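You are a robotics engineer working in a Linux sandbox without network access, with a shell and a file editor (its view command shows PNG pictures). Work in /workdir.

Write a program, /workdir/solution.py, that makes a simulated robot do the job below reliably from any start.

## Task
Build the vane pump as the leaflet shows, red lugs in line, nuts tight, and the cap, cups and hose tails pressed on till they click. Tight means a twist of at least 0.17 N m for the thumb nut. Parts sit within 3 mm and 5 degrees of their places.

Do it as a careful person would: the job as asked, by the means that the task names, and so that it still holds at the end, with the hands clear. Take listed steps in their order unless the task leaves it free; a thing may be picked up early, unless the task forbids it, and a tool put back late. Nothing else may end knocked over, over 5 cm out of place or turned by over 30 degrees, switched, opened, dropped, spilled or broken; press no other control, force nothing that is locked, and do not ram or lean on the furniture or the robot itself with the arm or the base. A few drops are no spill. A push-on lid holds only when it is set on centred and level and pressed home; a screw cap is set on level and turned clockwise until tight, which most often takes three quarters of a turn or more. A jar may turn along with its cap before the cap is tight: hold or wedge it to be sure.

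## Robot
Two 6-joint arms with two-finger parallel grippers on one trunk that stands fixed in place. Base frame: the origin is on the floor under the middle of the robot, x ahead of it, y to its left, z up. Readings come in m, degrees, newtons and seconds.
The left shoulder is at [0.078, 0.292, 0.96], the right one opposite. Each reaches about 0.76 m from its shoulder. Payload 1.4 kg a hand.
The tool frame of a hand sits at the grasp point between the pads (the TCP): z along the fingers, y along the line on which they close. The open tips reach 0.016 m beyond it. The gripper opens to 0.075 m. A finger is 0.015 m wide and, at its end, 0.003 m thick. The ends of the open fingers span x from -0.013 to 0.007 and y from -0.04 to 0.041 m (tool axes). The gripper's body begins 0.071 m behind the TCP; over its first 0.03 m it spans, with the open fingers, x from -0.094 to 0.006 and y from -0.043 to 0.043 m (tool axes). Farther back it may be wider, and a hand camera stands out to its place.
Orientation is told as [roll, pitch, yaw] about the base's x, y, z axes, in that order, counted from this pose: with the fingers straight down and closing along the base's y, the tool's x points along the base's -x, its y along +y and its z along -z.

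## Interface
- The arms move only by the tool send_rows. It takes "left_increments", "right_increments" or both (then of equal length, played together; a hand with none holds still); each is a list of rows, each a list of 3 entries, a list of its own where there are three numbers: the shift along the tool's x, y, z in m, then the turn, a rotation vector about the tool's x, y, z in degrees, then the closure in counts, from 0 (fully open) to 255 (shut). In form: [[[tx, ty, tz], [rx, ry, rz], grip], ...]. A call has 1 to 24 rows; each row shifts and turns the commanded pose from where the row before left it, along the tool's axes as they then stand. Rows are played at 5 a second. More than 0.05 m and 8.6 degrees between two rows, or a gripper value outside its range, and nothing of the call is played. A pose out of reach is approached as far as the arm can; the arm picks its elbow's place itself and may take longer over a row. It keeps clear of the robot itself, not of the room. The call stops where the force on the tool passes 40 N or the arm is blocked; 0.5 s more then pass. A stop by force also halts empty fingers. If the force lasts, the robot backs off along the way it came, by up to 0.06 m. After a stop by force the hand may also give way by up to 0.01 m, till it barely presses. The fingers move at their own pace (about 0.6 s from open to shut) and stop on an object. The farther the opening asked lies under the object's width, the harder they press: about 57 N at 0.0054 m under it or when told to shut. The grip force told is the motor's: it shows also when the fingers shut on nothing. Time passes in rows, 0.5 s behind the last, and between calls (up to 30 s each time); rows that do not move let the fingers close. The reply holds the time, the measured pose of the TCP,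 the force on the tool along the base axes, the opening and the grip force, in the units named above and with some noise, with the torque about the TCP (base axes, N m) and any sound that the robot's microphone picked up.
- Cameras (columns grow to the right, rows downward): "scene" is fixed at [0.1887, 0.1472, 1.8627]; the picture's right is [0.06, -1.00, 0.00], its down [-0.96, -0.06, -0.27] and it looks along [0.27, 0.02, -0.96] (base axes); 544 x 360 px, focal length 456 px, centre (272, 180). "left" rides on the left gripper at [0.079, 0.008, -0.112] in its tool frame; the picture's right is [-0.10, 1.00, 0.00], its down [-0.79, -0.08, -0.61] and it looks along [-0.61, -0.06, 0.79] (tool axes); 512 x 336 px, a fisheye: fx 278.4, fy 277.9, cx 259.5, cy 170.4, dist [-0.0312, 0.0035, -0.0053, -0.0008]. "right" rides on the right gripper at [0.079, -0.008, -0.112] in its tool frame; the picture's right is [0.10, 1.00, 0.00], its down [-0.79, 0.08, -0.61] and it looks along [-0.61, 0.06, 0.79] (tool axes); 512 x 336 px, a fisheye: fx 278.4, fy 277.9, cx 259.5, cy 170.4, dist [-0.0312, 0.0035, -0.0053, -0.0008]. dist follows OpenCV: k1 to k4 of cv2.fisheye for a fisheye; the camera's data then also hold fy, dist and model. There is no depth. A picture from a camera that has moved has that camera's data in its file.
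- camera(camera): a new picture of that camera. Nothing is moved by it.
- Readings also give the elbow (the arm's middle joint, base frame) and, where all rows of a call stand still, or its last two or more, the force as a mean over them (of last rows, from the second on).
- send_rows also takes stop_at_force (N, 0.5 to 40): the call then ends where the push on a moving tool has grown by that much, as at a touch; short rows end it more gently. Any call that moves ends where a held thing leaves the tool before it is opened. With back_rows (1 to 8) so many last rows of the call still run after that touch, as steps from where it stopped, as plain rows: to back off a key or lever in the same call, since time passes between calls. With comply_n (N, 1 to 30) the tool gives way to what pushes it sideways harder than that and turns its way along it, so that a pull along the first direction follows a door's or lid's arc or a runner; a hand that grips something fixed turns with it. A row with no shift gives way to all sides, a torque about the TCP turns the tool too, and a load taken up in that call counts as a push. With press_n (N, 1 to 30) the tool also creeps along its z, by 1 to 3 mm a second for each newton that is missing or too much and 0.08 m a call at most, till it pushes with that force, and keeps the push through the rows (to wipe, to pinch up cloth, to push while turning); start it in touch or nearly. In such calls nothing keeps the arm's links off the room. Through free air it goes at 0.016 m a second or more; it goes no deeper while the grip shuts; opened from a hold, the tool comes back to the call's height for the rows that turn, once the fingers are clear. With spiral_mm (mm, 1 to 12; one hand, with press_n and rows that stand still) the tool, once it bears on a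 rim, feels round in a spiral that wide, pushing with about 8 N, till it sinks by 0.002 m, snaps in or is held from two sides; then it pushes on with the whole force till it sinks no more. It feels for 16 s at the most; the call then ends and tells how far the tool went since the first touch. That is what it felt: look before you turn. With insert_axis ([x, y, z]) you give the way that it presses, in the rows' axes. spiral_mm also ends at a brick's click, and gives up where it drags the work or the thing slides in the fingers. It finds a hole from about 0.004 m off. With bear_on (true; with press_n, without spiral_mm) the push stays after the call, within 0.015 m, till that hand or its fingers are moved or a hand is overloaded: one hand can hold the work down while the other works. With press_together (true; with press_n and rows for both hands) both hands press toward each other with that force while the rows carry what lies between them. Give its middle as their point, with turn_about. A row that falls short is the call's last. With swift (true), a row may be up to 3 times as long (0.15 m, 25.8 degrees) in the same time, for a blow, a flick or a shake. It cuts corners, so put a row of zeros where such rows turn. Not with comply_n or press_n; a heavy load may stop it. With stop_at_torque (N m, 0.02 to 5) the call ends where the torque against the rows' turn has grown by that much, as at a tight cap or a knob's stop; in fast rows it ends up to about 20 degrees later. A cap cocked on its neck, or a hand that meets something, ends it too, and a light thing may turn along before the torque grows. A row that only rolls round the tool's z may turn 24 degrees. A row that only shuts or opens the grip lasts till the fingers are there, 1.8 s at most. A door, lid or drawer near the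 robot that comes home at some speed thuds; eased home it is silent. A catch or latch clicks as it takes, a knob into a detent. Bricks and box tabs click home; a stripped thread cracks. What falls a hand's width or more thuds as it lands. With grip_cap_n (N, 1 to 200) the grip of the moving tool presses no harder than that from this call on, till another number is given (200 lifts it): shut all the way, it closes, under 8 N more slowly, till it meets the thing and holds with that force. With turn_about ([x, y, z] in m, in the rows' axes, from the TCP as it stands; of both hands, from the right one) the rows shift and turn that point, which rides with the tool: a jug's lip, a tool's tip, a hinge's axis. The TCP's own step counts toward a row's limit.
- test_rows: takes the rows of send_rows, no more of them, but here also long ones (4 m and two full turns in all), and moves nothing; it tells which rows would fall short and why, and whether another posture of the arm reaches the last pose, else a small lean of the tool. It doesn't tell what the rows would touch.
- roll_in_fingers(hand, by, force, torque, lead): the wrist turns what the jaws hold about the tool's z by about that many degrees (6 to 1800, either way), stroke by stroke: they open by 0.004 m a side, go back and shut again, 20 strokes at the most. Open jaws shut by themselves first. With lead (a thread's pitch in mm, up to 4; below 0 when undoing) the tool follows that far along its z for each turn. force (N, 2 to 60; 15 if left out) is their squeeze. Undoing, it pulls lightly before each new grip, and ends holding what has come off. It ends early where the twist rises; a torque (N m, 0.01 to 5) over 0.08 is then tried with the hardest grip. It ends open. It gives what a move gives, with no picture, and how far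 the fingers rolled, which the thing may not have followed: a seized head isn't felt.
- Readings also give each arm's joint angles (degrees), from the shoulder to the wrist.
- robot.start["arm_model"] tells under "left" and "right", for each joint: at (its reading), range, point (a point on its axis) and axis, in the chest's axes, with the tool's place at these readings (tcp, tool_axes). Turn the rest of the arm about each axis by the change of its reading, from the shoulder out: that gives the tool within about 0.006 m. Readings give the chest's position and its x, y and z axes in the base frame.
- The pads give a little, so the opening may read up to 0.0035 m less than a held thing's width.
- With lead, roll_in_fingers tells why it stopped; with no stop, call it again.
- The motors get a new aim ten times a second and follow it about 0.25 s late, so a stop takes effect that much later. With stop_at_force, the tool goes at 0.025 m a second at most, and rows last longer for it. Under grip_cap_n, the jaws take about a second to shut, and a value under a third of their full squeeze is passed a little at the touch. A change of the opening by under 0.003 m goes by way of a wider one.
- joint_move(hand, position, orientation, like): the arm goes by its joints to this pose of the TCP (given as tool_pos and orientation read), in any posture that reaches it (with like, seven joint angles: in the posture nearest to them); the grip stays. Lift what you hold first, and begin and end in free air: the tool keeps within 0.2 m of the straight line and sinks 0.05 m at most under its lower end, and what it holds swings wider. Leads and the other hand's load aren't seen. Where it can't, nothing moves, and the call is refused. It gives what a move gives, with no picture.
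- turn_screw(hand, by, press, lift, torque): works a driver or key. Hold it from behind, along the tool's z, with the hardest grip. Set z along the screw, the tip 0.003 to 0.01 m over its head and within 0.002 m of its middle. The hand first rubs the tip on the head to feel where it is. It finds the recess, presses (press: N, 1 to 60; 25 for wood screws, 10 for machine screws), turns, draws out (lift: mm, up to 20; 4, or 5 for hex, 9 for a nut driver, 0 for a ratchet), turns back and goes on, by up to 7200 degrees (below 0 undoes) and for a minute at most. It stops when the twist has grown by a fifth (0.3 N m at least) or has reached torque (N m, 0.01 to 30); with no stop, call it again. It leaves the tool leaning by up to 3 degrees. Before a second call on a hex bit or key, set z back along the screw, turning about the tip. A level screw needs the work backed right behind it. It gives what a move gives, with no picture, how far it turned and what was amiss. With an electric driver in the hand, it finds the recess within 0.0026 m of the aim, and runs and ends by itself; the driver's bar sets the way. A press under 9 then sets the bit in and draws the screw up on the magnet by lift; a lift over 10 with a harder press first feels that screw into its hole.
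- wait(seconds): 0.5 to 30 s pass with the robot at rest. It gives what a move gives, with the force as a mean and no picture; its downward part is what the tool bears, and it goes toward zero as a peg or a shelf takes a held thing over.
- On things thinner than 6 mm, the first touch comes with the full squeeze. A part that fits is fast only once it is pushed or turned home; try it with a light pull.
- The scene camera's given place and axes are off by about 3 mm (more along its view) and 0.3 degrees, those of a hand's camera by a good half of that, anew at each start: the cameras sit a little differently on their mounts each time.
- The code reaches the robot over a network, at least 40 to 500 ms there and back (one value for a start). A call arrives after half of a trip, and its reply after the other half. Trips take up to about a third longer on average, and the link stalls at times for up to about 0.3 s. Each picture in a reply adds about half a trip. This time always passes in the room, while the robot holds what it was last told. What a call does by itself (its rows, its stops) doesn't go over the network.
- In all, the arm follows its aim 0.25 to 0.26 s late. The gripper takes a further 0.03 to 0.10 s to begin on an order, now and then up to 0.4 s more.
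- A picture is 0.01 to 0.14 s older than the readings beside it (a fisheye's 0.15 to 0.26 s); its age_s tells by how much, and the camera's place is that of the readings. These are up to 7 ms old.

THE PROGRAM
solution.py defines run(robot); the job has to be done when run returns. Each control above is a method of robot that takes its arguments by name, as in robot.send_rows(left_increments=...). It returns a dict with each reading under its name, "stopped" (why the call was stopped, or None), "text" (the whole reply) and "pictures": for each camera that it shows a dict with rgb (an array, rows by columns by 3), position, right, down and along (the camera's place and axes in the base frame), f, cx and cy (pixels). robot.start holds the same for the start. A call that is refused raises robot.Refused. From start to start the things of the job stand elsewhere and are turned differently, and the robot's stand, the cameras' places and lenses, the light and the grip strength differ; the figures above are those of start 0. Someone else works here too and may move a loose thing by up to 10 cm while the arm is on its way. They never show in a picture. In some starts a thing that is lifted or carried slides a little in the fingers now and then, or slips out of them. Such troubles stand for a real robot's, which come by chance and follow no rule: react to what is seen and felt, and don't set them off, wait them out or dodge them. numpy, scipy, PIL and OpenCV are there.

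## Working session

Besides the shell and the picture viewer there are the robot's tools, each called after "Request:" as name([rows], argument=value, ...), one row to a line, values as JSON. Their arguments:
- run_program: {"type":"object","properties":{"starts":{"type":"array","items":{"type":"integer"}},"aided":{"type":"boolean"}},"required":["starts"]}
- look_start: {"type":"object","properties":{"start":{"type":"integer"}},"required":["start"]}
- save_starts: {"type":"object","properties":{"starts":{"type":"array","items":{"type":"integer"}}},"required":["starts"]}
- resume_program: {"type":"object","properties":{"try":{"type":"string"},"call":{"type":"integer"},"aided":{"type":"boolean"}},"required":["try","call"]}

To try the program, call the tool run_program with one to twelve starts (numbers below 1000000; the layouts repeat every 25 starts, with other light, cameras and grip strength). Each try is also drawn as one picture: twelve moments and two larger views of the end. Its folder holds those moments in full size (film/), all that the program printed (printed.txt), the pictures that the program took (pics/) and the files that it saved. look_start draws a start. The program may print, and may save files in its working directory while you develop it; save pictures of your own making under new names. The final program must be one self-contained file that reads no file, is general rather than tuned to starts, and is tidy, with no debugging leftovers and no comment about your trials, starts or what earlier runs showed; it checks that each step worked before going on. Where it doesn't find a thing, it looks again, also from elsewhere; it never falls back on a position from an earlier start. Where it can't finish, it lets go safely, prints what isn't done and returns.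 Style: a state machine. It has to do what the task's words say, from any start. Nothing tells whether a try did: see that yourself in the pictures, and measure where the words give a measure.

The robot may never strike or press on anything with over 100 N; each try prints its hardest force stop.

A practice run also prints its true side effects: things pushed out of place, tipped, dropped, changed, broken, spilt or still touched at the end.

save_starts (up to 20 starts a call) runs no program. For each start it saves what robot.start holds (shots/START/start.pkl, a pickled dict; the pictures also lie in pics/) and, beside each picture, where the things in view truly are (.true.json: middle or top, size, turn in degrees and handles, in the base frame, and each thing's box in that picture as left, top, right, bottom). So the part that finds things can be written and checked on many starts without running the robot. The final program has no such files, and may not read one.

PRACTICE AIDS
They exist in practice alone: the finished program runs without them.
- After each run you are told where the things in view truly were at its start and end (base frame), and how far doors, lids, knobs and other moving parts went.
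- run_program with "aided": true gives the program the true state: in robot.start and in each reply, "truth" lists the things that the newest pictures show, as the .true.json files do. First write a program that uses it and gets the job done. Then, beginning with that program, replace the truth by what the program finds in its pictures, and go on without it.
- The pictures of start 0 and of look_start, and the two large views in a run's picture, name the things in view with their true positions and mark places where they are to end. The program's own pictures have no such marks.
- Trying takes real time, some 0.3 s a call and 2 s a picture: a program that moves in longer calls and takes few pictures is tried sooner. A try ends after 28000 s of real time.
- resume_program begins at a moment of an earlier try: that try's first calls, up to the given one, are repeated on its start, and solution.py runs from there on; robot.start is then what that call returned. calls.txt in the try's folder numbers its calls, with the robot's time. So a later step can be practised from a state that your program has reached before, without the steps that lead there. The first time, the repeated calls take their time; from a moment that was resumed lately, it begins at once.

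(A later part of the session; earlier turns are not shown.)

```bash
cd /workdir && cp -r src src_051 && cat runs/051_start116/printed.txt | head; grep -v "^     " runs/051_start116/log.txt | cut -c1-220 | sed -n 1,260p
```

```text
fitted 1 calls 289 real 1344
# SURVEY t 0.0 call 0 cpu 1 rss 90
pump [551.5 -54.3  -0.1] 19 things
# CHOOSE t 65.2 call 41 cpu 42 rss 199
## 0 dowel pin right [3.2 0.3 3.  0. ] [ 9. 49. 88. 15. 88. -3.] at [ 562.3 -214.8  753.8] rest 0 
# APPROACH t 65.2 call 41 cpu 42 rss 199
   hover 0.61 0.65/61 [-0.  -1.   2.4 -0.4] miss [ 1.6 -0.   3. ]
# GRASP t 102.9 call 44 cpu 43 rss 199
   at 0.53/61 [-0.   0.1 -0.3 -0.3]
   closed 6.5 51.3 [ 0.6 -1.2  0.7]
   held 0.92/20 [-0.1 -0.3  0.1 -1.7  0.3 -0.8] 0.97/20 [-0.2 -2.2  0.1 -1.3  0.3 -0.8]
# CARRY t 111.2 call 51 cpu 43 rss 199
   goal lift 1.1 True [3.1 3.1] slide 1.9
# INSERT t 115.6 call 52 cpu 43 rss 199
   pump 0.81/448 [-0.   0.1  0.3 -2.   2.3 -0.8]
   held 0.52/16 [-0.  -0.1  0.   0.2  0.   0.1] 0.46/19 [ 0.   0.2 -0.   0.6 -0.1 -0. ]
   way ['2.3@90', '3.6@-90', '99.0@0'] [ 27.  63.  43.  46.  83. -13.]
   try (0, 0) [-3.5  0.6  1.2] [ 5.4 -0.9 -3.5] [  0.9  -1.3 -10.9   0.2  -0.1  -0.4]
# RELEASE t 123.2 call 57 cpu 43 rss 199
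   release [ 0.9 -1.3  0.9  0.2 -0.1 -0.4] h 0.3
# CHECK t 127.3 call 60 cpu 43 rss 199
   pump 0.80/441 [ 0.   0.   0.2 -1.5  1.8  0.1]
   heights -1.1:0.65 1.9:0.37 4.7:0.32 7.4:0.27 9.7:0.24 11.7:0.20
   seen h -1.1 score 0.65 
   check -1.1232044524427387 None True False False OK
# CHOOSE t 127.3 call 61 cpu 43 rss 199
   tows 10.6 11.5 8.4 14.4
# DRAW_NEAR t 127.3 call 61 cpu 44 rss 199
   tow 0.63 [-0.7  0.7 -0.8] [644.4 -41.7 753.4] [16. 70. 45. 28. 77. 74.]
   landed [ 0.1  1.  -7.1  0.1 -0.1  0.1] [17. 74. 47. 23. 77. 75.]
   pulled [ 68.4   0.3 -22.7  -2.   -0.7  -1. ] [ 6.3  2.6 -1.4]
# SEARCH t 147.8 call 70 cpu 44 rss 199
   pump 0.77/1047 [-0.1  0.1 -0.   0.7 -0.2 -0.1]
   SEARCH 18 of 19 gone ['dowel pin(644,-41,13)r0/0.73'] new ['dowel pin(636,-59,3)r1/0.49']
   truth []
# CHOOSE t 181.8 call 97 cpu 68 rss 199
   tows
## 1 dowel pin right [29.9 23.   5.4  7.7] [ 14.  86.  20.  46.  48. -49.] at [636.9 -59.1 744. ] rest 1 
# APPROACH t 181.8 call 97 cpu 68 rss 199
   !! ['stops so far: 1, the hardest at 40 N', 'stopped in row 5 (right hand): the force on the tool passed its limit at 40 N (the readings are from after the stop); the commanded pose is now the me']
APPROACH was interrupted: stopped in row 5 (right hand): the force on the tool passed its limit at 40 N (the readings are from after the stop); the commanded pose is now the measured one
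# RECOVER t 214.7 call 101 cpu 68 rss 199
# SEARCH t 216.9 call 102 cpu 68 rss 199
   pump 0.76/950 [-0.   0.  -0.1 -0.   0.3 -0.6]
   SEARCH 18 of 19 gone [] new []
   truth []
# CHOOSE t 255.3 call 129 cpu 96 rss 199
   tows
## 1 dowel pin right [23.2 16.4  5.4  6.2] [ 13.  83.  27.  42.  48. -49.] at [635.7 -63.4 745.4] rest 1 
# APPROACH t 255.3 call 129 cpu 97 rss 199
   hover 0.56 0.61/60 [ 1.   0.4  3.8 -1.4] miss [ 0.  -0.4 -1. ]
# GRASP t 294.3 call 134 cpu 97 rss 199
   at 0.00/0 [ 0.  0. -0.  0.]
   closed 15.8 0.1 [-10.5  -7.6  -3.8]
# CHOOSE t 314.4 call 143 cpu 97 rss 199
   tows
# SEARCH t 314.4 call 143 cpu 99 rss 199
   pump 0.78/1084 [-0.   0.  -0.1  0.7 -0.4 -0.5]
   SEARCH 18 of 19 gone [] new []
   truth []
# CHOOSE t 355.6 call 171 cpu 130 rss 199
   tows
# SEARCH t 355.6 call 171 cpu 131 rss 199
   pump 0.77/1042 [-0.2  0.  -0.1  0.8 -0.  -1. ]
   SEARCH 18 of 19 gone [] new []
   truth []
# CHOOSE t 417.1 call 196 cpu 159 rss 199
   tows
## 1 dowel pin right [24.1 18.7  5.4  9.9] [ 14.  83.  26.  41.  49. -46.] at [638.9 -57.4 744. ] rest 1 
# APPROACH t 417.1 call 196 cpu 160 rss 199
   hover 0.56 0.60/60 [ 2.3 -1.2  2.2 -1.5] miss [-0.8 -0.6 -1. ]
# GRASP t 455.9 call 200 cpu 160 rss 199
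   at 0.08/16 [ 0.   0.1  0.3 -0.2]
   !! ['stops so far: 2, the hardest at 40 N', 'stopped in row 12 (right hand): the arm was blocked (hand on something outside); the commanded pose is now the measured one']
GRASP was interrupted: stopped in row 12 (right hand): the arm was blocked (hand on something outside); the commanded pose is now the measured one
# RECOVER t 481.3 call 210 cpu 161 rss 199
# SEARCH t 483.6 call 211 cpu 161 rss 199
   pump 0.77/960 [ 0.  -0.  -0.1 -0.1  0.6 -0.5]
   SEARCH 18 of 19 gone [] new []
   truth []
# CHOOSE t 522.5 call 238 cpu 190 rss 199
   tows
# SEARCH t 522.5 call 238 cpu 191 rss 199
   pump 0.78/1085 [-0.   0.  -0.   0.8 -0.5 -0.4]
   SEARCH 18 of 19 gone [] new []
   truth []
# CHOOSE t 584.4 call 263 cpu 220 rss 199
   tows
# SEARCH t 584.4 call 263 cpu 221 rss 199
   pump 0.77/1035 [-0.1  0.1 -0.1  0.5 -0.1 -0.3]
   SEARCH 18 of 19 gone [] new []
   truth []
# CHOOSE t 645.0 call 288 cpu 255 rss 199
   tows
# SEARCH t 645.0 call 288 cpu 256 rss 199
# FINISH t 645.0 call 288 cpu 256 rss 199
Not done: dowel pin, slotted rotor, cylinder ring, carbon vane, carbon vane, carbon vane, carbon vane, end plate, thumb nut, thumb nut, thumb nut, ball bearing, bearing cap, felt filter, felt filter, filter cup, filter c
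real 1344
```

View /workdir/runs/051_start116/film.png

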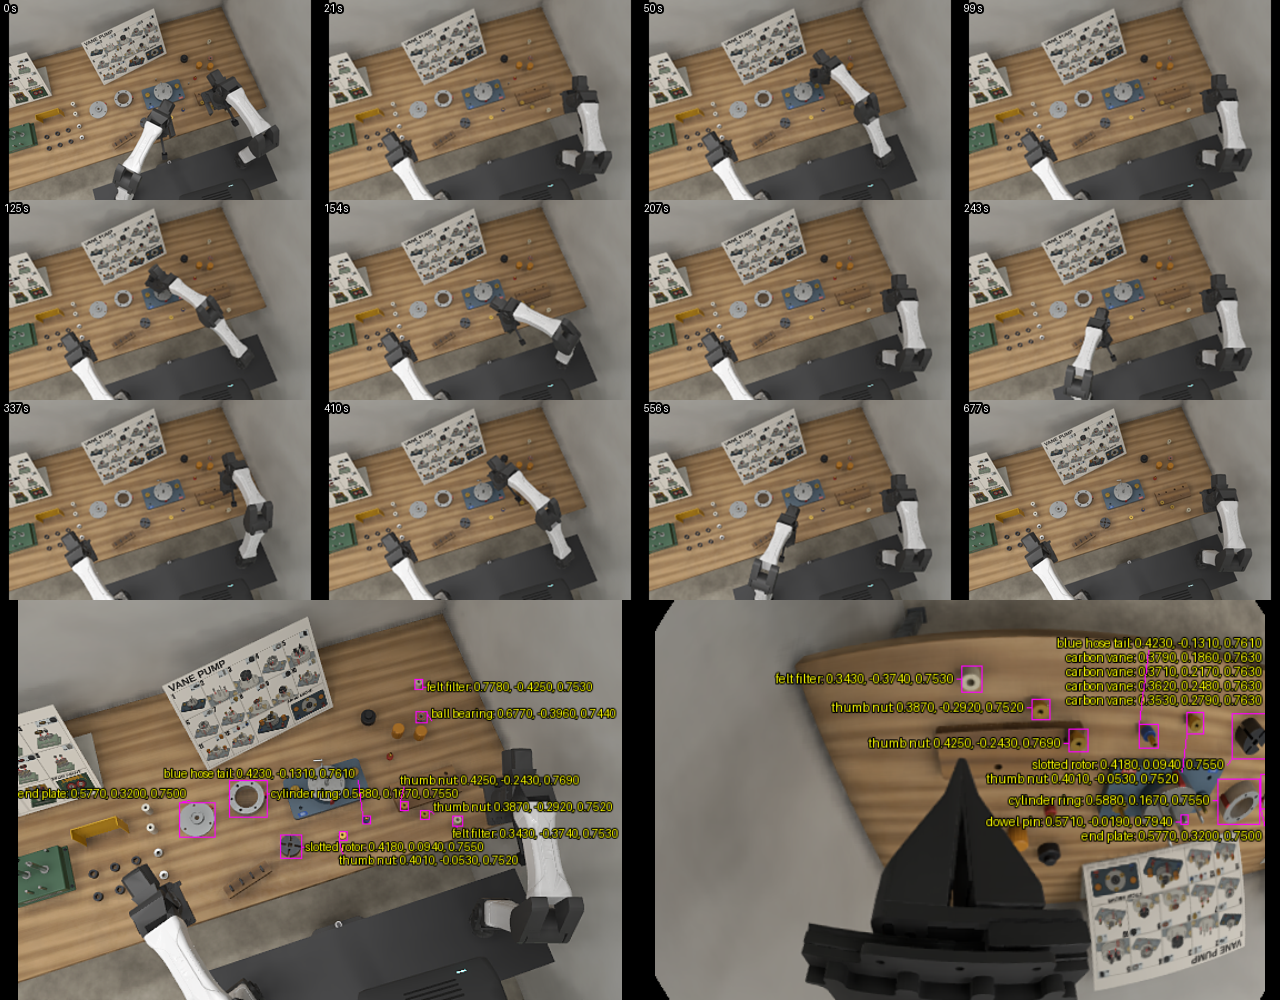

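```bash
cd /workdir && ls runs | grep 048; for d in runs/048_start66 runs/045_start41 runs/041_start16; do [ -d $d ] && grep -A14 "^## 1 dowel" $d/log.txt | grep -v "^     " | cut -c1-200 | head -16; done; cat src/50_plan.py
```

```text
048_start50
048_start51
048_start53
048_start54
048_start56
048_start57
048_start58
048_start62
048_start64
048_start66
048_start72
048_start73
## 1 dowel pin right [13.2  9.2  2.5  3.1] [ 16.  81.  32.  32.  51. -38.] at [643.4 -40.5 753.6] rest 0 
# APPROACH t 115.0 call 64 cpu 25 rss 200
   hover 0.68 0.73/61 [ 0.  -0.1  1.1 -2. ] miss [1.7 1.2 4.7]
# GRASP t 124.3 call 69 cpu 25 rss 200
   at 0.28/59 [-0.   0.8  0.2 -0.3]
   closed 6.7 45.0 [-1.9  1.2 -1. ]
   held 0.54/25 [-0.1 -0.   0.1 -0.3  0.2 -0.1] 0.87/23 [-0.1 -1.4  0.1 -2.3  0.2 -1.1]
# CARRY t 132.9 call 77 cpu 25 rss 200
   goal lift 0.5 True [2.4 2.4] slide 2.5
## 1 dowel pin right [11.2  7.2  2.5  3.2] [ 16.  79.  34.  31.  51. -38.] at [643.5 -40.8 753.5] rest 0 
# APPROACH t 144.9 call 62 cpu 36 rss 199
   hover 0.71 0.77/61 [-0.   1.4  4.3 -1.8] miss [-0.3 -0.4 -0.6]
# GRASP t 152.2 call 66 cpu 36 rss 199
   at 0.70/46 [ 0.  -1.6  0.9  0.7]
   closed 6.5 45.9 [ 2.9 -0.4  4.2]
   held 0.84/31 [ 0.2 -0.1 -0.2 -1.1 -0.2 -0.3] 0.88/31 [ 0.3 -2.3 -0.2 -1.  -0.1 -0.1]


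# ---------------------------------------------------------------- room for the hand

class Relief:
    """Heights over the bench on a millimetre grid, widened sideways by each of four margins."""

    MARGINS, CORNER, SIZE = (1, 3, 7, 14), np.array([0.0, -0.8, TABLE]), (1050, 1700)

    def __init__(self, solids, clutter):
        self.layers = np.zeros((len(self.MARGINS), *self.SIZE), np.uint8)
        pieces = [(piece - self.CORNER) / MM for piece in pieces_of(solids)]
        for piece in sorted(pieces, key=lambda piece: piece[:, 2].max()):
            hull = cv2.convexHull(np.round(piece[:, [1, 0]] * 8).astype(np.int32))
            top = int(np.clip(round(piece[:, 2].max()), 0, 255))
            for layer, margin in zip(self.layers, self.MARGINS):
                cv2.fillConvexPoly(layer, hull, top, shift=3)
                cv2.polylines(layer, [hull], True, top, 2 * margin, shift=3)
        onto = np.c_[np.eye(2) * CELL, (BENCH[0, 0] - self.CORNER)[1::-1]] / MM
        for layer, margin in zip(self.layers, self.MARGINS):
            wide = cv2.dilate(clutter, np.ones((2 * round(margin * MM / CELL) + 1,) * 2))
            np.maximum(layer, cv2.warpAffine(wide, onto, self.SIZE[::-1], borderMode=cv2.BORDER_REPLICATE), out=layer)

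    def depths(self, poses, points):
        """For each margin and pose, how many mm the deepest of these points lies under the relief."""
        R, offset = np.float32(poses[:, :3, :3]), np.float32((poses[:, :3, 3:] - self.CORNER[:, None]) / MM)
        x, y, z = np.moveaxis(R @ np.float32(points.T / MM) + offset, 1, 0)
        cells = (np.clip(x + 0.5, 0, self.SIZE[0] - 1).astype(np.int32) * self.SIZE[1]
                 + np.clip(y + 0.5, 0, self.SIZE[1] - 1).astype(np.int32))
        return np.array([(layer.ravel()[cells] - z).max(1) for layer in self.layers])


def box_points(xs, ys, zs, spacing):
    axes = [np.linspace(a, b, math.ceil((b - a) / spacing) + 1) for a, b in (xs, ys, zs)]
    grid = np.stack(np.meshgrid(*axes), -1).reshape(-1, 3)
    return grid[((grid == grid.min(0)) | (grid == grid.max(0))).any(1)]


@functools.lru_cache(maxsize=None)
def hand_points(side, opening):
    """Points on the outside of the hand, in the tool's frame."""
    finger = [(x, y, PAD_END - 0.8) for x in np.linspace(-PAD_SIDE, PAD_SIDE, 4) for y in (0, 3)]
    for z in (*range(10, -30, -5), *range(-32, -70, -8)):
        back, thickness = -6.4 + 0.675 * (z - 16.4), np.interp(z, [-62, -50, -12, 12], [26, 23.5, 7.7, 3])
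        finger += list(box_points((back, 8), (0, thickness), (z, z), 6 if z > -30 else 9))
    parts = [finger_points(finger, sign, opening) for sign in (1, -1)]
    parts += [box_points((-94, 8), (-46, 46), (-112, -68), 13), box_points((-86, 0), (-42, 42), (-205, -125), 21),
              carry(nominal_mount(side), box_points((-17, 17), (-12, 12), (-25, 1), 9) * MM) / MM,
              box_points((16, 56), (-15, 15), (-130, -112), 15)]
    return np.concatenate(parts) * MM


def tool_costs(arm, relief, tools, openings, most_lift=0.0, lift_cost=0.0, rise=40, roll=12):
    """How awkward each of these tool poses is, and by how many mm it must be raised to be clear.

    The line on which the fingers close may slope by roll degrees."""
    costs, lifts = np.full(len(tools), np.inf), np.zeros(len(tools))
    level = np.flatnonzero((np.abs(tools[:, 2, 1]) < math.sin(math.radians(roll))) & (tools[:, 2, 2] < -0.2))
    q, high = arm.rough_joints(tools[level]), arm.rough_joints(shifted(tools[level], UP * rise * MM))
    room, bend = np.minimum(joint_room(q), joint_room(high)), np.minimum(q, high)[:, 2] - LOWEST[2]
    lean = np.degrees(np.arctan2(-tools[level, 2, 0], -tools[level, 2, 2]))
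    across = np.maximum(-SIGN[arm.side] * tools[level, 1, 3] - 0.05, 0) / 0.1
    strain = (((lean - 15) / 30) ** 2 + ((q[:, 4] - 90) / 45) ** 2 + (q[:, 5] / 110) ** 2 + across ** 2
              + sum(np.maximum(1 - left / ample, 0) ** 2 * cost for left, ample, cost in ((room, 15, 2), (bend, 35, 2), (bend, 23, 12))))
    openings = np.broadcast_to(openings, len(tools))[level]
    for opening in np.unique(openings):
        chosen = (openings == opening) & (room > 0)
        needs = np.maximum(relief.depths(tools[level[chosen]], hand_points(arm.side, opening)) + 1, 0)
        options = np.where(needs <= most_lift, needs * lift_cost + [[5], [2], [0.6], [0]], np.inf)
        costs[level[chosen]] = strain[chosen] + options.min(0)
        lifts[level[chosen]] = np.take_along_axis(needs, options.argmin(0)[None], 0)[0]
    return costs, lifts


# ---------------------------------------------------------------- what is where

PLATFORM = Shape().prism(rectangle(0, 178, -800, 800), 0, 140), pose(UP * TABLE)


class Bench:
    """The pump as far as it is built, the loose parts, and all else on the bench."""

    def __init__(self, calibration, pictures):
        self.calibration, self.pump, self.fitted, self.things, self.stands = calibration, calibration.pump, [], [], []
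        self.pump_shape, overview = base_shape(), Overview(pictures, self.pump_solids())
        self.find_stands(overview)
        self.bare = overview.bare | covered(self.solids(), 10)
        self.top = ~widened(~widened(self.bare, 60), 57)
        self.find_things(overview, self.top)
        self.bare = (self.bare | covered(self.solids(), 25)) & self.top
        self.clutter = self.clutter_heights()
        self.foreign = widened(~self.bare, 15) & (len(self.things) == len(SEATS))

    def clutter_heights(self):
        """Whatever hides the wood may rise as a leaflet leans, or as a wall where no wood lies before it."""
        hidden = cv2.morphologyEx(np.uint8(~self.bare), cv2.MORPH_OPEN, np.ones((5, 5))) > 0
        rows = np.arange(len(hidden))[:, None]
        last_wood = np.maximum.accumulate(np.where(hidden, -1, rows))
        heights = np.where(hidden & (last_wood >= 0), 20 + 1.43 * (rows - last_wood) * CELL / MM, 0)
        return np.uint8(np.minimum(np.where(hidden.mean(0) > 0.95, 255, heights), 255))

    def sight_pump(self, pictures, blockers=()):
        """The pump's pose as these pictures show it, or None; if it has been moved, its new place is noted."""
        def fit_at(T, picture):
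            return locate(picture, self.pump_shape, T, self.calibration.doubt(picture) * 4, blockers)

        fit = fit_at(self.pump, max(pictures, key=lambda picture: share_shown(picture, BASE, self.pump)
                                    / math.dist(picture.eye[:3, 3], self.pump[:3, 3])))
        dbg("   pump %.2f/%d" % (fit.support, fit.seen), twist_between(self.pump, fit.pose, pictures[0].tool[:3, 3]))
        if fit.support < 0.6:
            guesses = [self.pump @ at(0, 0, 0, yaw) for yaw in (0, -12, 12)] + pump_guesses(pictures)
            rough, picture = best_fit(pictures, self.pump_shape, guesses, blockers)
            other = fit_at(on_table(rough.pose), picture)
            dbg("   pump anew %.2f %.2f/%d" % (rough.support, other.support, other.seen), twist_between(self.pump, other.pose, self.pump[:3, 3]))
            if other.support > max(fit.support + 0.1, 0.55) and other.seen > 80:
                fit = other
        if fit.support < 0.42 or fit.seen < 40:
            return None
        moved = twist_between(self.pump, fit.pose, self.pump[:3, 3])
        if fit.support > 0.55 and math.hypot(*moved[3:5]) + 2 * abs(moved[2]) > 6:
            dbg("   PUMP MOVED", moved)
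            self.pump = on_table(fit.pose)
        return fit.pose

    def pump_solids(self):
        return [(BASE, self.pump)] + [(seat.kind.shape, self.pump @ seat.place) for seat in self.fitted]

    def solids(self, *but):
        return (self.pump_solids() + [(stand.shape, T) for stand, T in self.stands]
                + [thing.solid for thing in self.things if thing not in but])

    def relief(self, *but):
        return Relief(self.solids(*but) + [PLATFORM], self.clutter)

    def things_of(self, kind):
        return [thing for thing in self.things if thing.kind is kind]

    def fit(self, seat):
        self.fitted.append(seat)
        self.pump_shape.add(seat.kind.shape, seat.place)

    def find_stands(self, overview):
        before, self.stands = dict(self.stands), []
        for stand in (RACK, HOLDER):
            free = ~covered([(other.shape, T) for other, T in self.stands], 12)
            if (T := overview.stand(stand, free, before.get(stand))) is not None:
                self.stands.append((stand, T))

    def find_things(self, overview, where):
        kinds, self.things = [seat.kind for seat in SEATS[len(self.fitted):]], []
        nearness = np.clip(1 - (np.linalg.norm(BENCH - self.pump[:3, 3], axis=-1) - 0.38) / 0.3, 0.3, 1)
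        self.things = overview.things(kinds, self.stands, self.solids(), where * nearness * ~covered([(BASE, self.pump)], 2))

    def renew(self, pictures):
        """Finds all loose things anew, away from what else has lain on the bench from the start."""
        self.sight_pump(pictures)
        overview = Overview(pictures, self.pump_solids())
        self.find_stands(overview)
        self.find_things(overview, (self.top & (self.clutter == 0)) * np.where(self.foreign, 0.4, 1))

    def find_fallen(self, pictures, seat):
        """A part for this seat that lies on one of the pump's level faces, or None."""
        solids, views = self.pump_solids(), []
        for picture in map(copy.copy, pictures):
            if (seen := self.sight_pump([picture])) is not None:
                picture.eye = self.pump @ inverse(seen) @ picture.eye
                views.append(picture.without_edges(self.pump_shape, self.pump))
        places = np.concatenate([BENCH[covered(solids, 0, level - 2) & ~covered(solids, 1, level + 2)] + UP * level * MM
                                 for level in (DECK, HOUSING, LID, LID + 8)])
        for thing in find_by_edges(views, seat.kind, places, solids) if views else ():
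            in_seat = abs(thing.pose[2, 2]) > 0.5 and math.dist(thing.middle[:2], (self.pump @ seat.place)[:2, 3]) < 5 * MM
            if thing.score > 0.35 and not in_seat:
                return thing
        return None

    def spots(self, kind):
        """Free places at which a part can be set down."""
        free = self.bare & ~covered(self.solids(), 0)
        room = cv2.distanceTransform(np.pad(np.uint8(free), 1), cv2.DIST_L2, 3)[1:-1, 1:-1] * CELL - kind.radius
        score = np.minimum(room, 0.06) - 0.05 * np.linalg.norm(BENCH[..., :2] - [0.38, 0], axis=-1)
        spots = []
        while len(spots) < 8 and (score := np.where(room > 0.03, score, -1)).max() > -1:
            spots.append(np.float64(BENCH[np.unravel_index(score.argmax(), score.shape)]))
            room[np.linalg.norm(BENCH - spots[-1], axis=-1) < 0.08] = 0
        return spots


# ---------------------------------------------------------------- choosing grasps

def opening_for(width, gap):
    return np.minimum(np.round(width + 2 * gap), 75)


class Holds:
    """For each grasp of a part at pose T, the cost of the best of its like poses, that pose and the hand's lift.

    Tool poses near the shunned ones cost more; a turning part needs room for a sixth of a turn."""

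    def __init__(self, arm, relief, kind, T, grasps, openings, *limits, turning=False, shunned=()):
        like = T @ kind.symmetries
        tools = like[:, None] @ grasps
        found = tool_costs(arm, relief, tools.reshape(-1, 4, 4), np.tile(openings, len(like)), *limits)
        costs, lifts = (values.reshape(len(like), -1) for values in found)
        for tool in shunned:
            costs = costs + 1.5 * np.exp(4 * ((tools[..., :3, :3] * tool[:3, :3]).sum((-1, -2)) - 3))
        if turning:
            costs = np.max([np.roll(costs, steps, 0) for steps in range(5)], 0)
        best, each = costs.argmin(0), np.arange(len(grasps))
        self.costs, self.poses, self.lifts = costs[best, each], like[best], lifts[best, each]


class Pick:
    """How to take a part: the arm, the tool's pose, the width gripped and the opening before.

    A makeshift grip only serves to set the part down elsewhere."""

    def __init__(self, thing, arm, tool, width, opening):
        self.thing, self.arm, self.tool, self.width, self.opening = thing, arm, tool, width, opening
        self.makeshift = False

    def follow(self, T):
        """The part has been seen at this pose."""
        self.tool, self.thing.pose = T @ inverse(self.thing.pose) @ self.tool, T


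Goal = collections.namedtuple("Goal", "pose lift is_seat")


class Route:
    """The easiest way of a part to its seat, if need be by setting it down and taking it anew."""

    EASY, REGRASP = 8.0, 4.0

    def __init__(self, arms, bench, seat, failed=()):
        """failed lists the tool's poses in which the part would not go in."""
        self.arms, self.bench, self.seat, self.kind, self.relief = arms, bench, seat, seat.kind, bench.relief()
        self.failed = failed
        self.direct = np.array([self.at_seat(arm, self.kind.grasps, self.kind.widths).costs for arm in arms])

    def at_seat(self, arm, grasps, widths):
        return Holds(arm, self.relief, self.kind, self.bench.pump @ self.seat.place, grasps, opening_for(widths, 2.5),
                     self.seat.drop, 0.1, self.seat.hover, turning=self.seat.hold == "thread", shunned=self.failed)

    def at_rest(self, arm, relief, T, gap):
        most_lift = 4.0 if T[2, 2] ** 2 > 0.5 else 10.0
        holds = Holds(arm, relief, self.kind, T, self.kind.grasps, opening_for(self.kind.widths, gap), most_lift, 0.5, 30)
        holds.costs += self.kind.poor
        return holds

    def stops(self):
        """Poses in which the part can be set down, the costs from there on, and with them those of each grasp."""
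        poses = [pose(spot, turn("z", yaw)) @ rest for spot in self.bench.spots(self.kind) for rest in self.kind.rests
                 for yaw in self.kind.yaws(rest, 45)]
        costs = np.array([[self.at_rest(arm, self.relief, T, 9).costs for arm in self.arms] for T in poses])
        costs, onward = costs.reshape(-1, *self.direct.shape), self.direct
        for _ in range(3):
            values = (costs + onward).min((1, 2)) + self.REGRASP
            onward = np.minimum(self.direct, (costs + values[:, None, None]).min(0, initial=np.inf))
        return poses, values, onward

    def start(self, things, *absent):
        """The best pick of one of these parts, were some others absent; or None."""
        picks = []
        for thing in things:
            relief = self.bench.relief(thing, *absent)
            picks += [(thing, k, gap, self.at_rest(arm, relief, thing.pose, gap), extra)
                      for k, arm in enumerate(self.arms) for gap, extra in ((9, 0), (4, 1.5))]
        if not picks:
            return None
        totals = np.array([holds.costs + extra + self.direct[k] for _, k, _, holds, extra in picks])
        if totals.min() > self.EASY:
            totals = np.array([holds.costs + extra + self.stops[2][k] for _, k, _, holds, extra in picks])
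        best, g = np.unravel_index(totals.argmin(), totals.shape)
        thing, k, gap, holds, _ = picks[best]
        self.note = (totals.min(), holds.costs[g], self.direct[k][g], holds.lifts[g])  # dbg
        if np.isinf(totals.min()):
            return None
        tool, width = shifted(holds.poses[g] @ self.kind.grasps[g], UP * holds.lifts[g] * MM), self.kind.widths[g]
        return Pick(thing, self.arms[k], tool, width, opening_for(width, gap))

    def destination(self, load, reluctance):
        """The goal for a held part, or None; reluctance is a cost for going straight to the seat."""
        arm, grasps, widths = load.arm, inverse(load.place)[None], np.array([load.width])
        seat = self.at_seat(arm, grasps, widths)
        options = [(seat.costs[0] + reluctance, seat)]
        for T, value in zip(*self.stops[:2]) if options[0][0] > self.EASY else ():
            holds = Holds(arm, self.relief, self.kind, T, grasps, opening_for(widths, 4), 2.5 if T[2, 2] ** 2 > 0.5 else 4.0, 0.5)
            options.append((holds.costs[0] + min(value, 80), holds))
        cost, holds = min(options, key=lambda option: option[0])
        self.note = cost, seat.costs[0]  # dbg
        return None if np.isinf(cost) else Goal(holds.poses[0], holds.lifts[0], holds is seat)
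```

```bash
cd /workdir && for d in runs/051_*; do echo "== $d $(grep -c '^# SEARCH ' $d/log.txt) searches, $(grep -c '^# SET_DOWN' $d/log.txt) setdowns, $(grep -c '^# PUSH' $d/log.txt) pushes, $(grep -c '^# DRAW' $d/log.txt) tows, $(grep -c '^# RECOVER' $d/log.txt) rec, $(grep -c '^# INSERT' $d/log.txt) ins, snaps $(grep -c 'heard.*snap' $d/log.txt)"; grep -h "interrupted\|Not \|!!\|Traceback\|heard" $d/log.txt | grep -v "heard: snap$" | cut -c1-170; done
```

```text
== runs/051_start100 0 searches, 3 setdowns, 2 pushes, 0 tows, 0 rec, 20 ins, snaps 5
   !! ['stopped in row 8 (left hand): the torque grew by the amount asked; the commanded pose is now the measured one']
   !! ['stopped in row 5 (left hand): the torque grew by the amount asked; the commanded pose is now the measured one']
   !! ['stopped in row 8 (right hand): the torque grew by the amount asked; the commanded pose is now the measured one']
== runs/051_start101 1 searches, 2 setdowns, 1 pushes, 1 tows, 0 rec, 23 ins, snaps 5
   !! ['stopped in row 6 (left hand): the torque grew by the amount asked; the commanded pose is now the measured one']
   !! ['stopped in row 5 (left hand): the torque grew by the amount asked; the commanded pose is now the measured one']
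   !! ['stopped in row 7 (right hand): the torque grew by the amount asked; the commanded pose is now the measured one']
== runs/051_start102 1 searches, 4 setdowns, 1 pushes, 0 tows, 0 rec, 25 ins, snaps 5
   !! ['stopped in row 7 (left hand): the torque grew by the amount asked; the commanded pose is now the measured one']
   !! ['stopped in row 8 (left hand): the torque grew by the amount asked; the commanded pose is now the measured one']
   !! ['stopped in row 8 (right hand): the torque grew by the amount asked; the commanded pose is now the measured one']
== runs/051_start103 1 searches, 3 setdowns, 1 pushes, 0 tows, 1 rec, 22 ins, snaps 5
   !! ['stopped in row 7 (left hand): the held thing left the tool; the commanded pose is now the measured one']
GRASP was interrupted: stopped in row 7 (left hand): the held thing left the tool; the commanded pose is now the measured one
   !! ['stopped in row 6 (right hand): the torque grew by the amount asked; the commanded pose is now the measured one']
   !! ['stopped in row 4 (right hand): the torque grew by the amount asked; the commanded pose is now the measured one']
   !! ['stopped in row 6 (right hand): the torque grew by the amount asked; the commanded pose is now the measured one']
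== runs/051_start104 5 searches, 5 setdowns, 1 pushes, 0 tows, 0 rec, 20 ins, snaps 5
   !! ['stopped in row 7 (right hand): the torque grew by the amount asked; the commanded pose is now the measured one']
   !! ['stopped in row 5 (right hand): the torque grew by the amount asked; the commanded pose is now the measured one']
   !! ['stopped in row 5 (right hand): the torque grew by the amount asked; the commanded pose is now the measured one']
== runs/051_start105 0 searches, 1 setdowns, 2 pushes, 0 tows, 0 rec, 21 ins, snaps 5
   !! ['stopped in row 13 (right hand): the torque grew by the amount asked; the commanded pose is now the measured one']
   !! ['stopped in row 15 (left hand): the torque grew by the amount asked; the commanded pose is now the measured one']
   !! ['stopped in row 7 (right hand): the torque grew by the amount asked; the commanded pose is now the measured one']
== runs/051_start106 1 searches, 1 setdowns, 2 pushes, 0 tows, 0 rec, 20 ins, snaps 5
   !! ['stopped in row 9 (left hand): the torque grew by the amount asked; the commanded pose is now the measured one']
   !! ['stopped in row 5 (left hand): the torque grew by the amount asked; the commanded pose is now the measured one']
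   !! ['stopped in row 5 (right hand): the torque grew by the amount asked; the commanded pose is now the measured one']
== runs/051_start107 0 searches, 3 setdowns, 2 pushes, 0 tows, 0 rec, 21 ins, snaps 5
   !! ['stopped in row 7 (right hand): the torque grew by the amount asked; the commanded pose is now the measured one']
   !! ['stopped in row 6 (left hand): the torque grew by the amount asked; the commanded pose is now the measured one']
   !! ['stopped in row 6 (right hand): the torque grew by the amount asked; the commanded pose is now the measured one']
== runs/051_start108 0 searches, 0 setdowns, 3 pushes, 0 tows, 0 rec, 20 ins, snaps 7
   !! ['stopped in row 7 (left hand): the torque grew by the amount asked; the commanded pose is now the measured one']
   !! ['stopped in row 7 (left hand): the torque grew by the amount asked; the commanded pose is now the measured one']
   !! ['stopped in row 8 (right hand): the torque grew by the amount asked; the commanded pose is now the measured one']
   >> heard: pop
   >> heard: pop
== runs/051_start109 1 searches, 0 setdowns, 2 pushes, 0 tows, 0 rec, 23 ins, snaps 5
   !! ['stopped in row 4 (left hand): the torque grew by the amount asked; the commanded pose is now the measured one']
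   !! ['stopped in row 11 (left hand): the torque grew by the amount asked; the commanded pose is now the measured one']
   !! ['stopped in row 5 (right hand): the torque grew by the amount asked; the commanded pose is now the measured one']
== runs/051_start116 8 searches, 0 setdowns, 0 pushes, 1 tows, 2 rec, 1 ins, snaps 0
   !! ['stops so far: 1, the hardest at 40 N', 'stopped in row 5 (right hand): the force on the tool passed its limit at 40 N (the readings are from after the stop); the 
APPROACH was interrupted: stopped in row 5 (right hand): the force on the tool passed its limit at 40 N (the readings are from after the stop); the commanded pose is now 
   !! ['stops so far: 2, the hardest at 40 N', 'stopped in row 12 (right hand): the arm was blocked (hand on something outside); the commanded pose is now the measured on
GRASP was interrupted: stopped in row 12 (right hand): the arm was blocked (hand on something outside); the commanded pose is now the measured one
Not done: dowel pin, slotted rotor, cylinder ring, carbon vane, carbon vane, carbon vane, carbon vane, end plate, thumb nut, thumb nut, thumb nut, ball bearing, bearing c
== runs/051_start123 0 searches, 1 setdowns, 3 pushes, 0 tows, 0 rec, 20 ins, snaps 7
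   !! ['stopped in row 7 (right hand): the torque grew by the amount asked; the commanded pose is now the measured one']
   !! ['stopped in row 5 (left hand): the torque grew by the amount asked; the commanded pose is now the measured one']
   !! ['stopped in row 9 (right hand): the torque grew by the amount asked; the commanded pose is now the measured one']
   >> heard: pop
   >> heard: pop
```

```bash
cd /workdir && for s in 108 123; do echo "=== $s"; grep -B22 -A16 "heard: pop" runs/051_start$s/log.txt | grep -v "^     \|heights\|pump 0" | cut -c1-170 | sed -n 1,75p; done
```

```text
=== 108
   at 0.74/147 [-0.   0.2  0.6  0.5]
   closed 34.4 31.1 [-0.9 -0.9 -0.4]
   held 0.84/96 [-0.2 -0.3  0.   0.1  0.3  0.1] 0.85/96 [-0.2 -0.4  0.   0.1  0.3  0.1]
# CARRY t 1512.0 call 644 cpu 91 rss 202
   goal lift 0.0 True [0.9 0.9] slide 0.3
# INSERT t 1516.6 call 645 cpu 91 rss 202
   held 0.78/80 [-0.3  0.2  0.1  0.4  0.1 -0.5] 0.78/80 [-0.3  0.2  0.   0.5  0.  -0.6]
   way ['0.4@0', '0.6@-45', '0.8@45'] [ 24.  41.  78.  51.  74. -47.]
   try (0, 0) [ 3.8  0.1 -4.5] [-5.   1.3 -5.4] [  3.9   0.1 -13.8  -1.    0.1   0.2]
   sink [3.8 0.1 7.3 0.3 0.1 0.2] h 9.3 [-2.2 -1.6  3. ]
   >> heard: snap
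   try (0, 0) [-0.2  1.4 -5.1] [-1.6 -0.  -4.9] [-0.6 -0.2 -6.5  0.3 -0.2 -0.3]
# PRESS t 1533.5 call 654 cpu 92 rss 202
# RELEASE t 1534.9 call 655 cpu 92 rss 202
   release [-0.7  0.3 -0.  -0.  -0.1 -0. ] h 2.0
   >> heard: pop
# CHECK t 1539.3 call 658 cpu 92 rss 202
   seen h 0.7 score 0.38 
   check None None True False False BAD
# PUSH t 1539.3 call 659 cpu 92 rss 202
   fingertips right (30, 12) 0.0
   seen h 0.5 score 0.56 
   >> heard: snap
   felt [ 1.2 -0.2 -0.   0.3 -0.1 -0.3]
--
   closed 18.1 54.2 [0.8 1.  0.7]
   held 0.62/108 [-0.2 -0.5  0.2 -0.1  0.5 -0.1] 0.66/108 [-0.4 -2.5  0.1  0.3  0.5 -0.7]
# CARRY t 1622.7 call 709 cpu 96 rss 202
   goal lift 0.0 True [0.9 0.9] slide 0.6
# INSERT t 1626.3 call 710 cpu 96 rss 202
   held 0.57/90 [-0.  -0.2  0.   0.1  0.2 -0. ] 0.54/87 [-0.  -1.  -0.1  0.3 -0.1 -0.4]
   way ['0.6@0', '0.9@-45', '0.9@45'] [ 29.  27. 116.  10.  89.   2.]
   try (0, 0) [-7.8  0.1  0.2] [-0.7 -0.3 -1.6] [-1.2 -0.3 -5.2  0.3  0.1 -0.2]
   sink [-1.3 -1.7  3.9  0.4  0.2 -0.9] h 4.3 [-6.  -5.2  8.7]
   sink [-1.2 -1.8  2.9  0.4  0.1 -1.1] h 3.3 [-7.2 -8.1  8.1]
# PRESS t 1640.5 call 718 cpu 97 rss 202
   press 8 [ 0.2 -1.7  2.6  0.1  0.6 -1.4] [-0.7 -5.5  5.7] False
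   press 12 [ 0.8 -1.6 -0.   0.6 -0.3 -1.5] [-1.5 -4.1  6. ] False
   >> heard: snap
   press 16 [ 2.1 -1.3 -1.8  0.4  0.2 -1.5] [-0.7 -4.1 10.6] True
   >> heard: pop
# RELEASE t 1648.0 call 722 cpu 97 rss 202
   release [-1.  -2.5  0.9  0.8 -0.1 -1.9] h 1.3
# CHECK t 1652.4 call 725 cpu 97 rss 202
   seen h 1.3 score 0.39 
   check None None True False False BAD
# PUSH t 1652.4 call 726 cpu 98 rss 202
   fingertips right (30, 30) 0.3
   seen h 1.5 score 0.41 
   >> heard: snap
=== 123
   at 0.72/145 [ 0.   1.2 -0.1  0.6]
   closed 18.2 53.1 [-2.   0.4  0.7]
   held 0.62/103 [ 0.1 -0.2 -0.  -0.4 -0.1 -0.3] 0.63/103 [ 0.2 -1.2 -0.  -0.2 -0.1 -0.6]
# CARRY t 1712.1 call 702 cpu 79 rss 199
   goal lift 0.0 True [0.2 0.2] slide 0.5
# INSERT t 1716.0 call 703 cpu 79 rss 199
   held 0.63/85 [ 0.  -0.5 -0.  -0.1  0.   0.1] 0.65/84 [ 0.1 -1.7 -0.  -0.   0.1 -0.1]
   way ['0.5@0', '0.8@-45', '0.8@45'] [ 30.  32. 107.  10.  92.  -1.]
   try (0, 0) [-2.4  0.  -2.1] [ 0.3  1.3 -3.6] [-2.   0.6 -7.6  0.2 -0.1  0.2]
   sink [-2.   2.4  1.9  0.3 -0.7  1. ] h 3.9 [-5.4  4.5  7.4]
   sink [-1.7  2.3  1.7 -0.  -0.8  1. ] h 3.7 [-9.4  7.4  7.7]
# PRESS t 1731.9 call 711 cpu 80 rss 199
   press 8 [ 0.   2.8 -0.1 -0.1 -1.1  1.6] [0.7 1.3 4.1] False
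   >> heard: snap
   press 12 [ 1.2  3.6 -2.   0.1 -0.6  1.5] [1.4 2.1 6.1] True
   >> heard: pop
# RELEASE t 1737.8 call 714 cpu 80 rss 199
   release [-1.6  2.4  0.4  0.7 -0.3  1.2] h 2.4
# CHECK t 1742.7 call 717 cpu 80 rss 199
   seen h 1.4 score 0.52 
   check 1.4016169556904101 None True False False BAD
# PUSH t 1742.7 call 718 cpu 80 rss 199
   fingertips left (-30, 30) 0.3
   seen h 0.9 score 0.58 
   >> heard: snap
--
   at 0.67/146 [-0.   1.3  0.3 -0.5]
   closed 18.2 53.2 [-1.6 -1.3 -0.7]
   held 0.60/103 [-0.2 -0.4  0.1 -0.3  0.2  0.1] 0.64/103 [-0.4 -2.2  0.1 -0.   0.2 -0.4]
# CARRY t 1779.6 call 739 cpu 82 rss 199
   goal lift 0.0 True [0.2 0.2] slide 0.3
# INSERT t 1784.7 call 740 cpu 82 rss 199
   held 0.64/85 [-0.1 -0.3  0.  -0.  -0.   0. ] 0.65/86 [-0.1 -1.2 -0.   0.2 -0.1 -0.4]
   way ['0.6@0', '0.8@-45', '0.9@45'] [ 26.  35. 103.  15.  88.  -3.]
   try (0, 0) [-2.1 -0.1 -2.5] [-0.9 -0.1 -3. ] [-1.1 -0.5 -6.4  0.5  0.4  0. ]
   sink [-0.9 -0.8  3.5  0.5  0.4 -0.7] h 5.5 [-8.  -7.1  9.8]
   sink [-1.1 -0.7  3.2  0.4  0.8 -1. ] h 5.2 [-5.5 -5.4  7.1]
# PRESS t 1799.0 call 747 cpu 83 rss 199
   press 8 [-0.1 -0.4  2.   0.1  0.9 -1.2] [-1.3 -3.9  5.9] False
   press 12 [ 1.1 -0.3 -0.5  0.2  1.3 -1.7] [-1.6 -4.9  9.2] False
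   >> heard: snap
   press 16 [ 2.  -1.  -2.   0.5  1.4 -1.9] [-4.1 -5.  13.8] True
   >> heard: pop
# RELEASE t 1807.0 call 751 cpu 83 rss 199
   release [-1.4 -0.9  0.5  0.9  0.8 -1.7] h 2.5
# CHECK t 1812.0 call 754 cpu 83 rss 199
   seen h 1.3 score 0.44 
   check 1.2969787683839717 None True False False BAD
# PUSH t 1812.0 call 755 cpu 84 rss 199
   fingertips right (30, 30) 0.3
   seen h 1.2 score 0.46 
```

```bash
cd /workdir && grep -h "^## " runs/051_*/log.txt runs/048_*/log.txt | python3 -c "
import sys,re
L=[]
for l in sys.stdin:
    m=re.findall(r'\[([^\]]*)\]',l); q=[float(x) for x in m[1].split()]; c=[float(x) for x in m[0].split()]
    if q[2]<42 or c[1]>6: print(l.strip()[:150])
"; grep -B3 -A12 "^# DRAW" runs/051_start101/log.txt | grep -v "^     " | cut -c1-200; for s in 102 103 104 106 109; do echo == $s; grep -B9 -A3 "^# SEARCH " runs/051_start$s/log.txt | grep -v "^     \|heights\|pump 0" | cut -c1-200; done
```

```text
## 8 end plate left [8.7 1.5 inf 0. ] [-3. 76. 41. 10. 88. -0.] at [737.2 330.2 748.4] rest 0
## 17 filter cup left [13.8  8.5  3.8  0. ] [ 14.  74.  45.  19.  41. -43.] at [646.7  47.4 759.8] rest 0
## 1 dowel pin right [29.9 23.   5.4  7.7] [ 14.  86.  20.  46.  48. -49.] at [636.9 -59.1 744. ] rest 1
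## 1 dowel pin right [23.2 16.4  5.4  6.2] [ 13.  83.  27.  42.  48. -49.] at [635.7 -63.4 745.4] rest 1
## 1 dowel pin right [24.1 18.7  5.4  9.9] [ 14.  83.  26.  41.  49. -46.] at [638.9 -57.4 744. ] rest 1
## 8 end plate left [7.8 4.5 3.3 0. ] [ -9.  77.  38.  46. 139.  68.] at [609.1 489.9 750.5] rest 0
## 8 end plate left [29.1 14.8  inf  2.7] [-2. 94. 11. 12. 91.  3.] at [793.  330.2 748.4] rest 0 makeshift
## 8 end plate left [34.1 18.1  inf  1. ] [-2. 97.  6. 16. 91.  3.] at [794.9 330.1 748.2] rest 0 makeshift
## 8 end plate left [35.2 17.8  inf  3.2] [-2. 94. 10. 13. 91.  3.] at [796.9 326.9 749.1] rest 0 makeshift
## 8 end plate left [36.  18.6  inf  3.2] [-2. 95.  8. 14. 92.  3.] at [797.3 329.9 749.1] rest 0 makeshift
## 8 end plate left [33.6 16.2  inf  3.6] [-2. 92. 15. 10. 92.  3.] at [795.3 330.2 748.7] rest 0 makeshift
## 7 carbon vane right [8.5 4.2 4.3 0. ] [ 67.  70.  39.  71.  90. -99.] at [300.8 165.9 762.5] rest 0
## 12 ball bearing right [2.8 1.1 1.7 0. ] [ 4. 76. 39. 21. 91.  3.] at [ 713.4 -249.9  744.2] rest 0
## 12 ball bearing right [2.8 1.  1.7 0. ] [ 4. 76. 40. 21. 91.  3.] at [ 712.6 -252.9  744. ] rest 0
## 12 ball bearing right [5.9 2.8 3.1 0. ] [ 8. 80. 41.  0. 84. -4.] at [ 758.9 -188.6  744.3] rest 0
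## 2 slotted rotor left [4.8 1.9 3.  0. ] [ 24.  74.  36.  43. 105.  28.] at [616.7  80.6 754.9] rest 0
## 17 filter cup right [5.  2.4 2.6 0. ] [-1. 79. 39.  0. 91. -1.] at [ 774.8 -311.7  760.7] rest 0
## 1 dowel pin right [13.2  9.2  2.5  3.1] [ 16.  81.  32.  32.  51. -38.] at [643.4 -40.5 753.6] rest 0
## 4 carbon vane right [8.4 4.  4.4 0. ] [ 59.  71.  40.  48. 111.  41.] at [377.3 183.7 762.4] rest 0
## 15 felt filter right [38.7 19.4  inf  2.9] [-8. 90. 20. 12. 97.  6.] at [ 775.3 -422.4  753.9] rest 0 makeshift
## 14 felt filter left [5.6 3.6 2.  0. ] [ 14.  79.  35.  19.  64. -24.] at [695.2  82.2 752.5] rest 0
   check None None True False False OK
# CHOOSE t 420.7 call 260 cpu 54 rss 198
   tows 5.6 6.3 6.3 7.0 7.0
# DRAW_NEAR t 420.7 call 260 cpu 55 rss 198
   tow 0.75 [-3.2  0.7 -3. ] [793.7 330.6 748.4] [  1.  76.  44.  -1.  92. -87.]
   landed [-1.2 -0.4 -6.6  0.3 -0.   0. ] [  1.  82.  43.  -5.  92. -87.]
   pulled [59.2 -1.2 -8.  -0.4  0.4  0.1] [ 5.1 -0.4  3.4]
# SEARCH t 440.8 call 270 cpu 55 rss 198
   pump 0.75/1267 [-0.1 -0.1  0.1 -0.2  1.3 -2. ]
   SEARCH 12 of 12 gone ['end plate(793,330,8)r0/0.71'] new ['end plate(737,330,8)r0/0.73']
   truth []
# CHOOSE t 475.5 call 297 cpu 70 rss 198
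== 102
   seen h -0.1 score 0.59 
   check -0.0677622999484262 None True False True OK
# CHOOSE t 1342.0 call 629 cpu 75 rss 200
## 14 felt filter right [4.7 0.  inf 0. ] [13. 62. 59. 38. 88. -3.] at [ 587.3 -181.1  752.2] rest 0 
# APPROACH t 1342.0 call 629 cpu 76 rss 200
   hover 0.00 0.06/118 [0.  0.3 0.7 0.1] miss [0.4 2.3 1.5]
   tumbled? 0.00 rest 0
# SEARCH t 1350.7 call 633 cpu 76 rss 200
   SEARCH 6 of 6 gone ['felt filter(587,-181,12)r0/0.75'] new ['felt filter(540,-231,12)r0/0.76']
   truth []
== 103
# GRASP t 216.7 call 117 cpu 41 rss 204
   at 0.90/289 [-0.1  0.1 -0.2  0.4]
   closed 18.2 51.2 [-0.8  1.3  1.7]
   !! ['stopped in row 7 (left hand): the held thing left the tool; the commanded pose is now the measured one']
GRASP was interrupted: stopped in row 7 (left hand): the held thing left the tool; the commanded pose is now the measured one
# RECOVER t 226.3 call 124 cpu 41 rss 204
# SEARCH t 228.6 call 125 cpu 41 rss 204
   SEARCH 17 of 17 gone [] new ['cylinder ring(463,157,12)r0/0.86']
   truth []
== 104
   seen h -0.3 score 0.54 
   check -0.2966431889918075 0.06514630185772141 True False False OK
# CHOOSE t 1459.3 call 634 cpu 84 rss 199
## 13 bearing cap right [0.8 0.3 0.6 0. ] [ 41.  36. 109.   4.  86.  -4.] at [396.4   8.  755.6] rest 0 
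# APPROACH t 1459.3 call 634 cpu 84 rss 199
   hover 0.00 0.04/203 [-0.  -1.6  5.3  0.3] miss [-1.9 -0.4 -5.6]
   tumbled? 0.00 rest 0
# SEARCH t 1464.5 call 637 cpu 85 rss 199
   SEARCH 7 of 7 gone ['bearing cap(396,7,15)r0/0.60'] new ['bearing cap(341,-6,18)r0/0.59']
   truth []
--
   at 0.68/115 [-0.2  0.  -0.4 -0.3]
   closed 0.0 42.3 [ 1.3  1.2 19.6]
# SEARCH t 1823.4 call 849 cpu 123 rss 199
   SEARCH 2 of 2 gone [] new []
   truth []
--
# GRASP t 1875.1 call 878 cpu 135 rss 199
   at 0.67/121 [-0.1  0.7 -0.2 -1.2]
   closed 0.0 41.7 [-4.8 -0.7 24.2]
# SEARCH t 1889.7 call 888 cpu 135 rss 199
   SEARCH 2 of 2 gone [] new []
   truth []
--
# GRASP t 1942.1 call 917 cpu 146 rss 199
   at 0.67/114 [ 0.1  0.4 -0.7 -1.3]
   closed 0.0 41.5 [ 0.7  1.4 21.1]
# SEARCH t 1956.9 call 927 cpu 146 rss 199
   SEARCH 2 of 2 gone [] new []
   truth []
--
# GRASP t 2010.2 call 956 cpu 158 rss 199
   at 0.67/123 [ 0.  -0.4  0.7 -0.8]
   closed 0.0 42.0 [ 1.2 -2.2 19.7]
# SEARCH t 2024.3 call 966 cpu 158 rss 199
   SEARCH 2 of 2 gone ['blue hose tail(360,-225,7)r2/0.50'] new ['blue hose tail(356,-237,9)r2/0.45']
   truth []
== 106
   seen h 0.3 score 0.74 
   check 0.2938060046346891 None True False False OK
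# CHOOSE t 1450.8 call 631 cpu 72 rss 198
## 15 felt filter right [1.2 0.4 0.9 0. ] [ -3.  12. 153. -15. 102.  24.] at [ 344.2 -328.9  753.1] rest 0 
# APPROACH t 1450.8 call 631 cpu 72 rss 198
   hover 0.00 0.06/120 [-0.  10.6 -1.8  2.2] miss [-0.4  0.4  0. ]
   tumbled? 0.00 rest 0
# SEARCH t 1459.9 call 635 cpu 72 rss 198
   SEARCH 5 of 5 gone ['felt filter(344,-328,13)r0/0.71', 'blue hose tail(649,-65,22)r0/0.59'] new ['felt filter(407,-349,13)r0/0.70', 'blue hose tail(656,-60,9)r2/0.34']
   truth []
== 109
   seen h -0.2 score 0.49 
   check -0.18230295622545523 0.6284385399132342 True False False OK
# CHOOSE t 1248.8 call 551 cpu 67 rss 202
## 13 bearing cap right [0.5 0.3 0.2 0. ] [ 27.   6. 151.   9.  75. -45.] at [ 263.1 -185.1  757.7] rest 0 
# APPROACH t 1248.8 call 551 cpu 68 rss 202
   hover 0.00 0.09/207 [0.  2.3 3.4 0.8] miss [1.4 0.1 1.3]
   tumbled? 0.08 rest 2
# SEARCH t 1258.4 call 555 cpu 68 rss 202
   SEARCH 7 of 7 gone ['bearing cap(263,-185,17)r0/0.64'] new ['bearing cap(290,-122,18)r0/0.62']
   truth []
```

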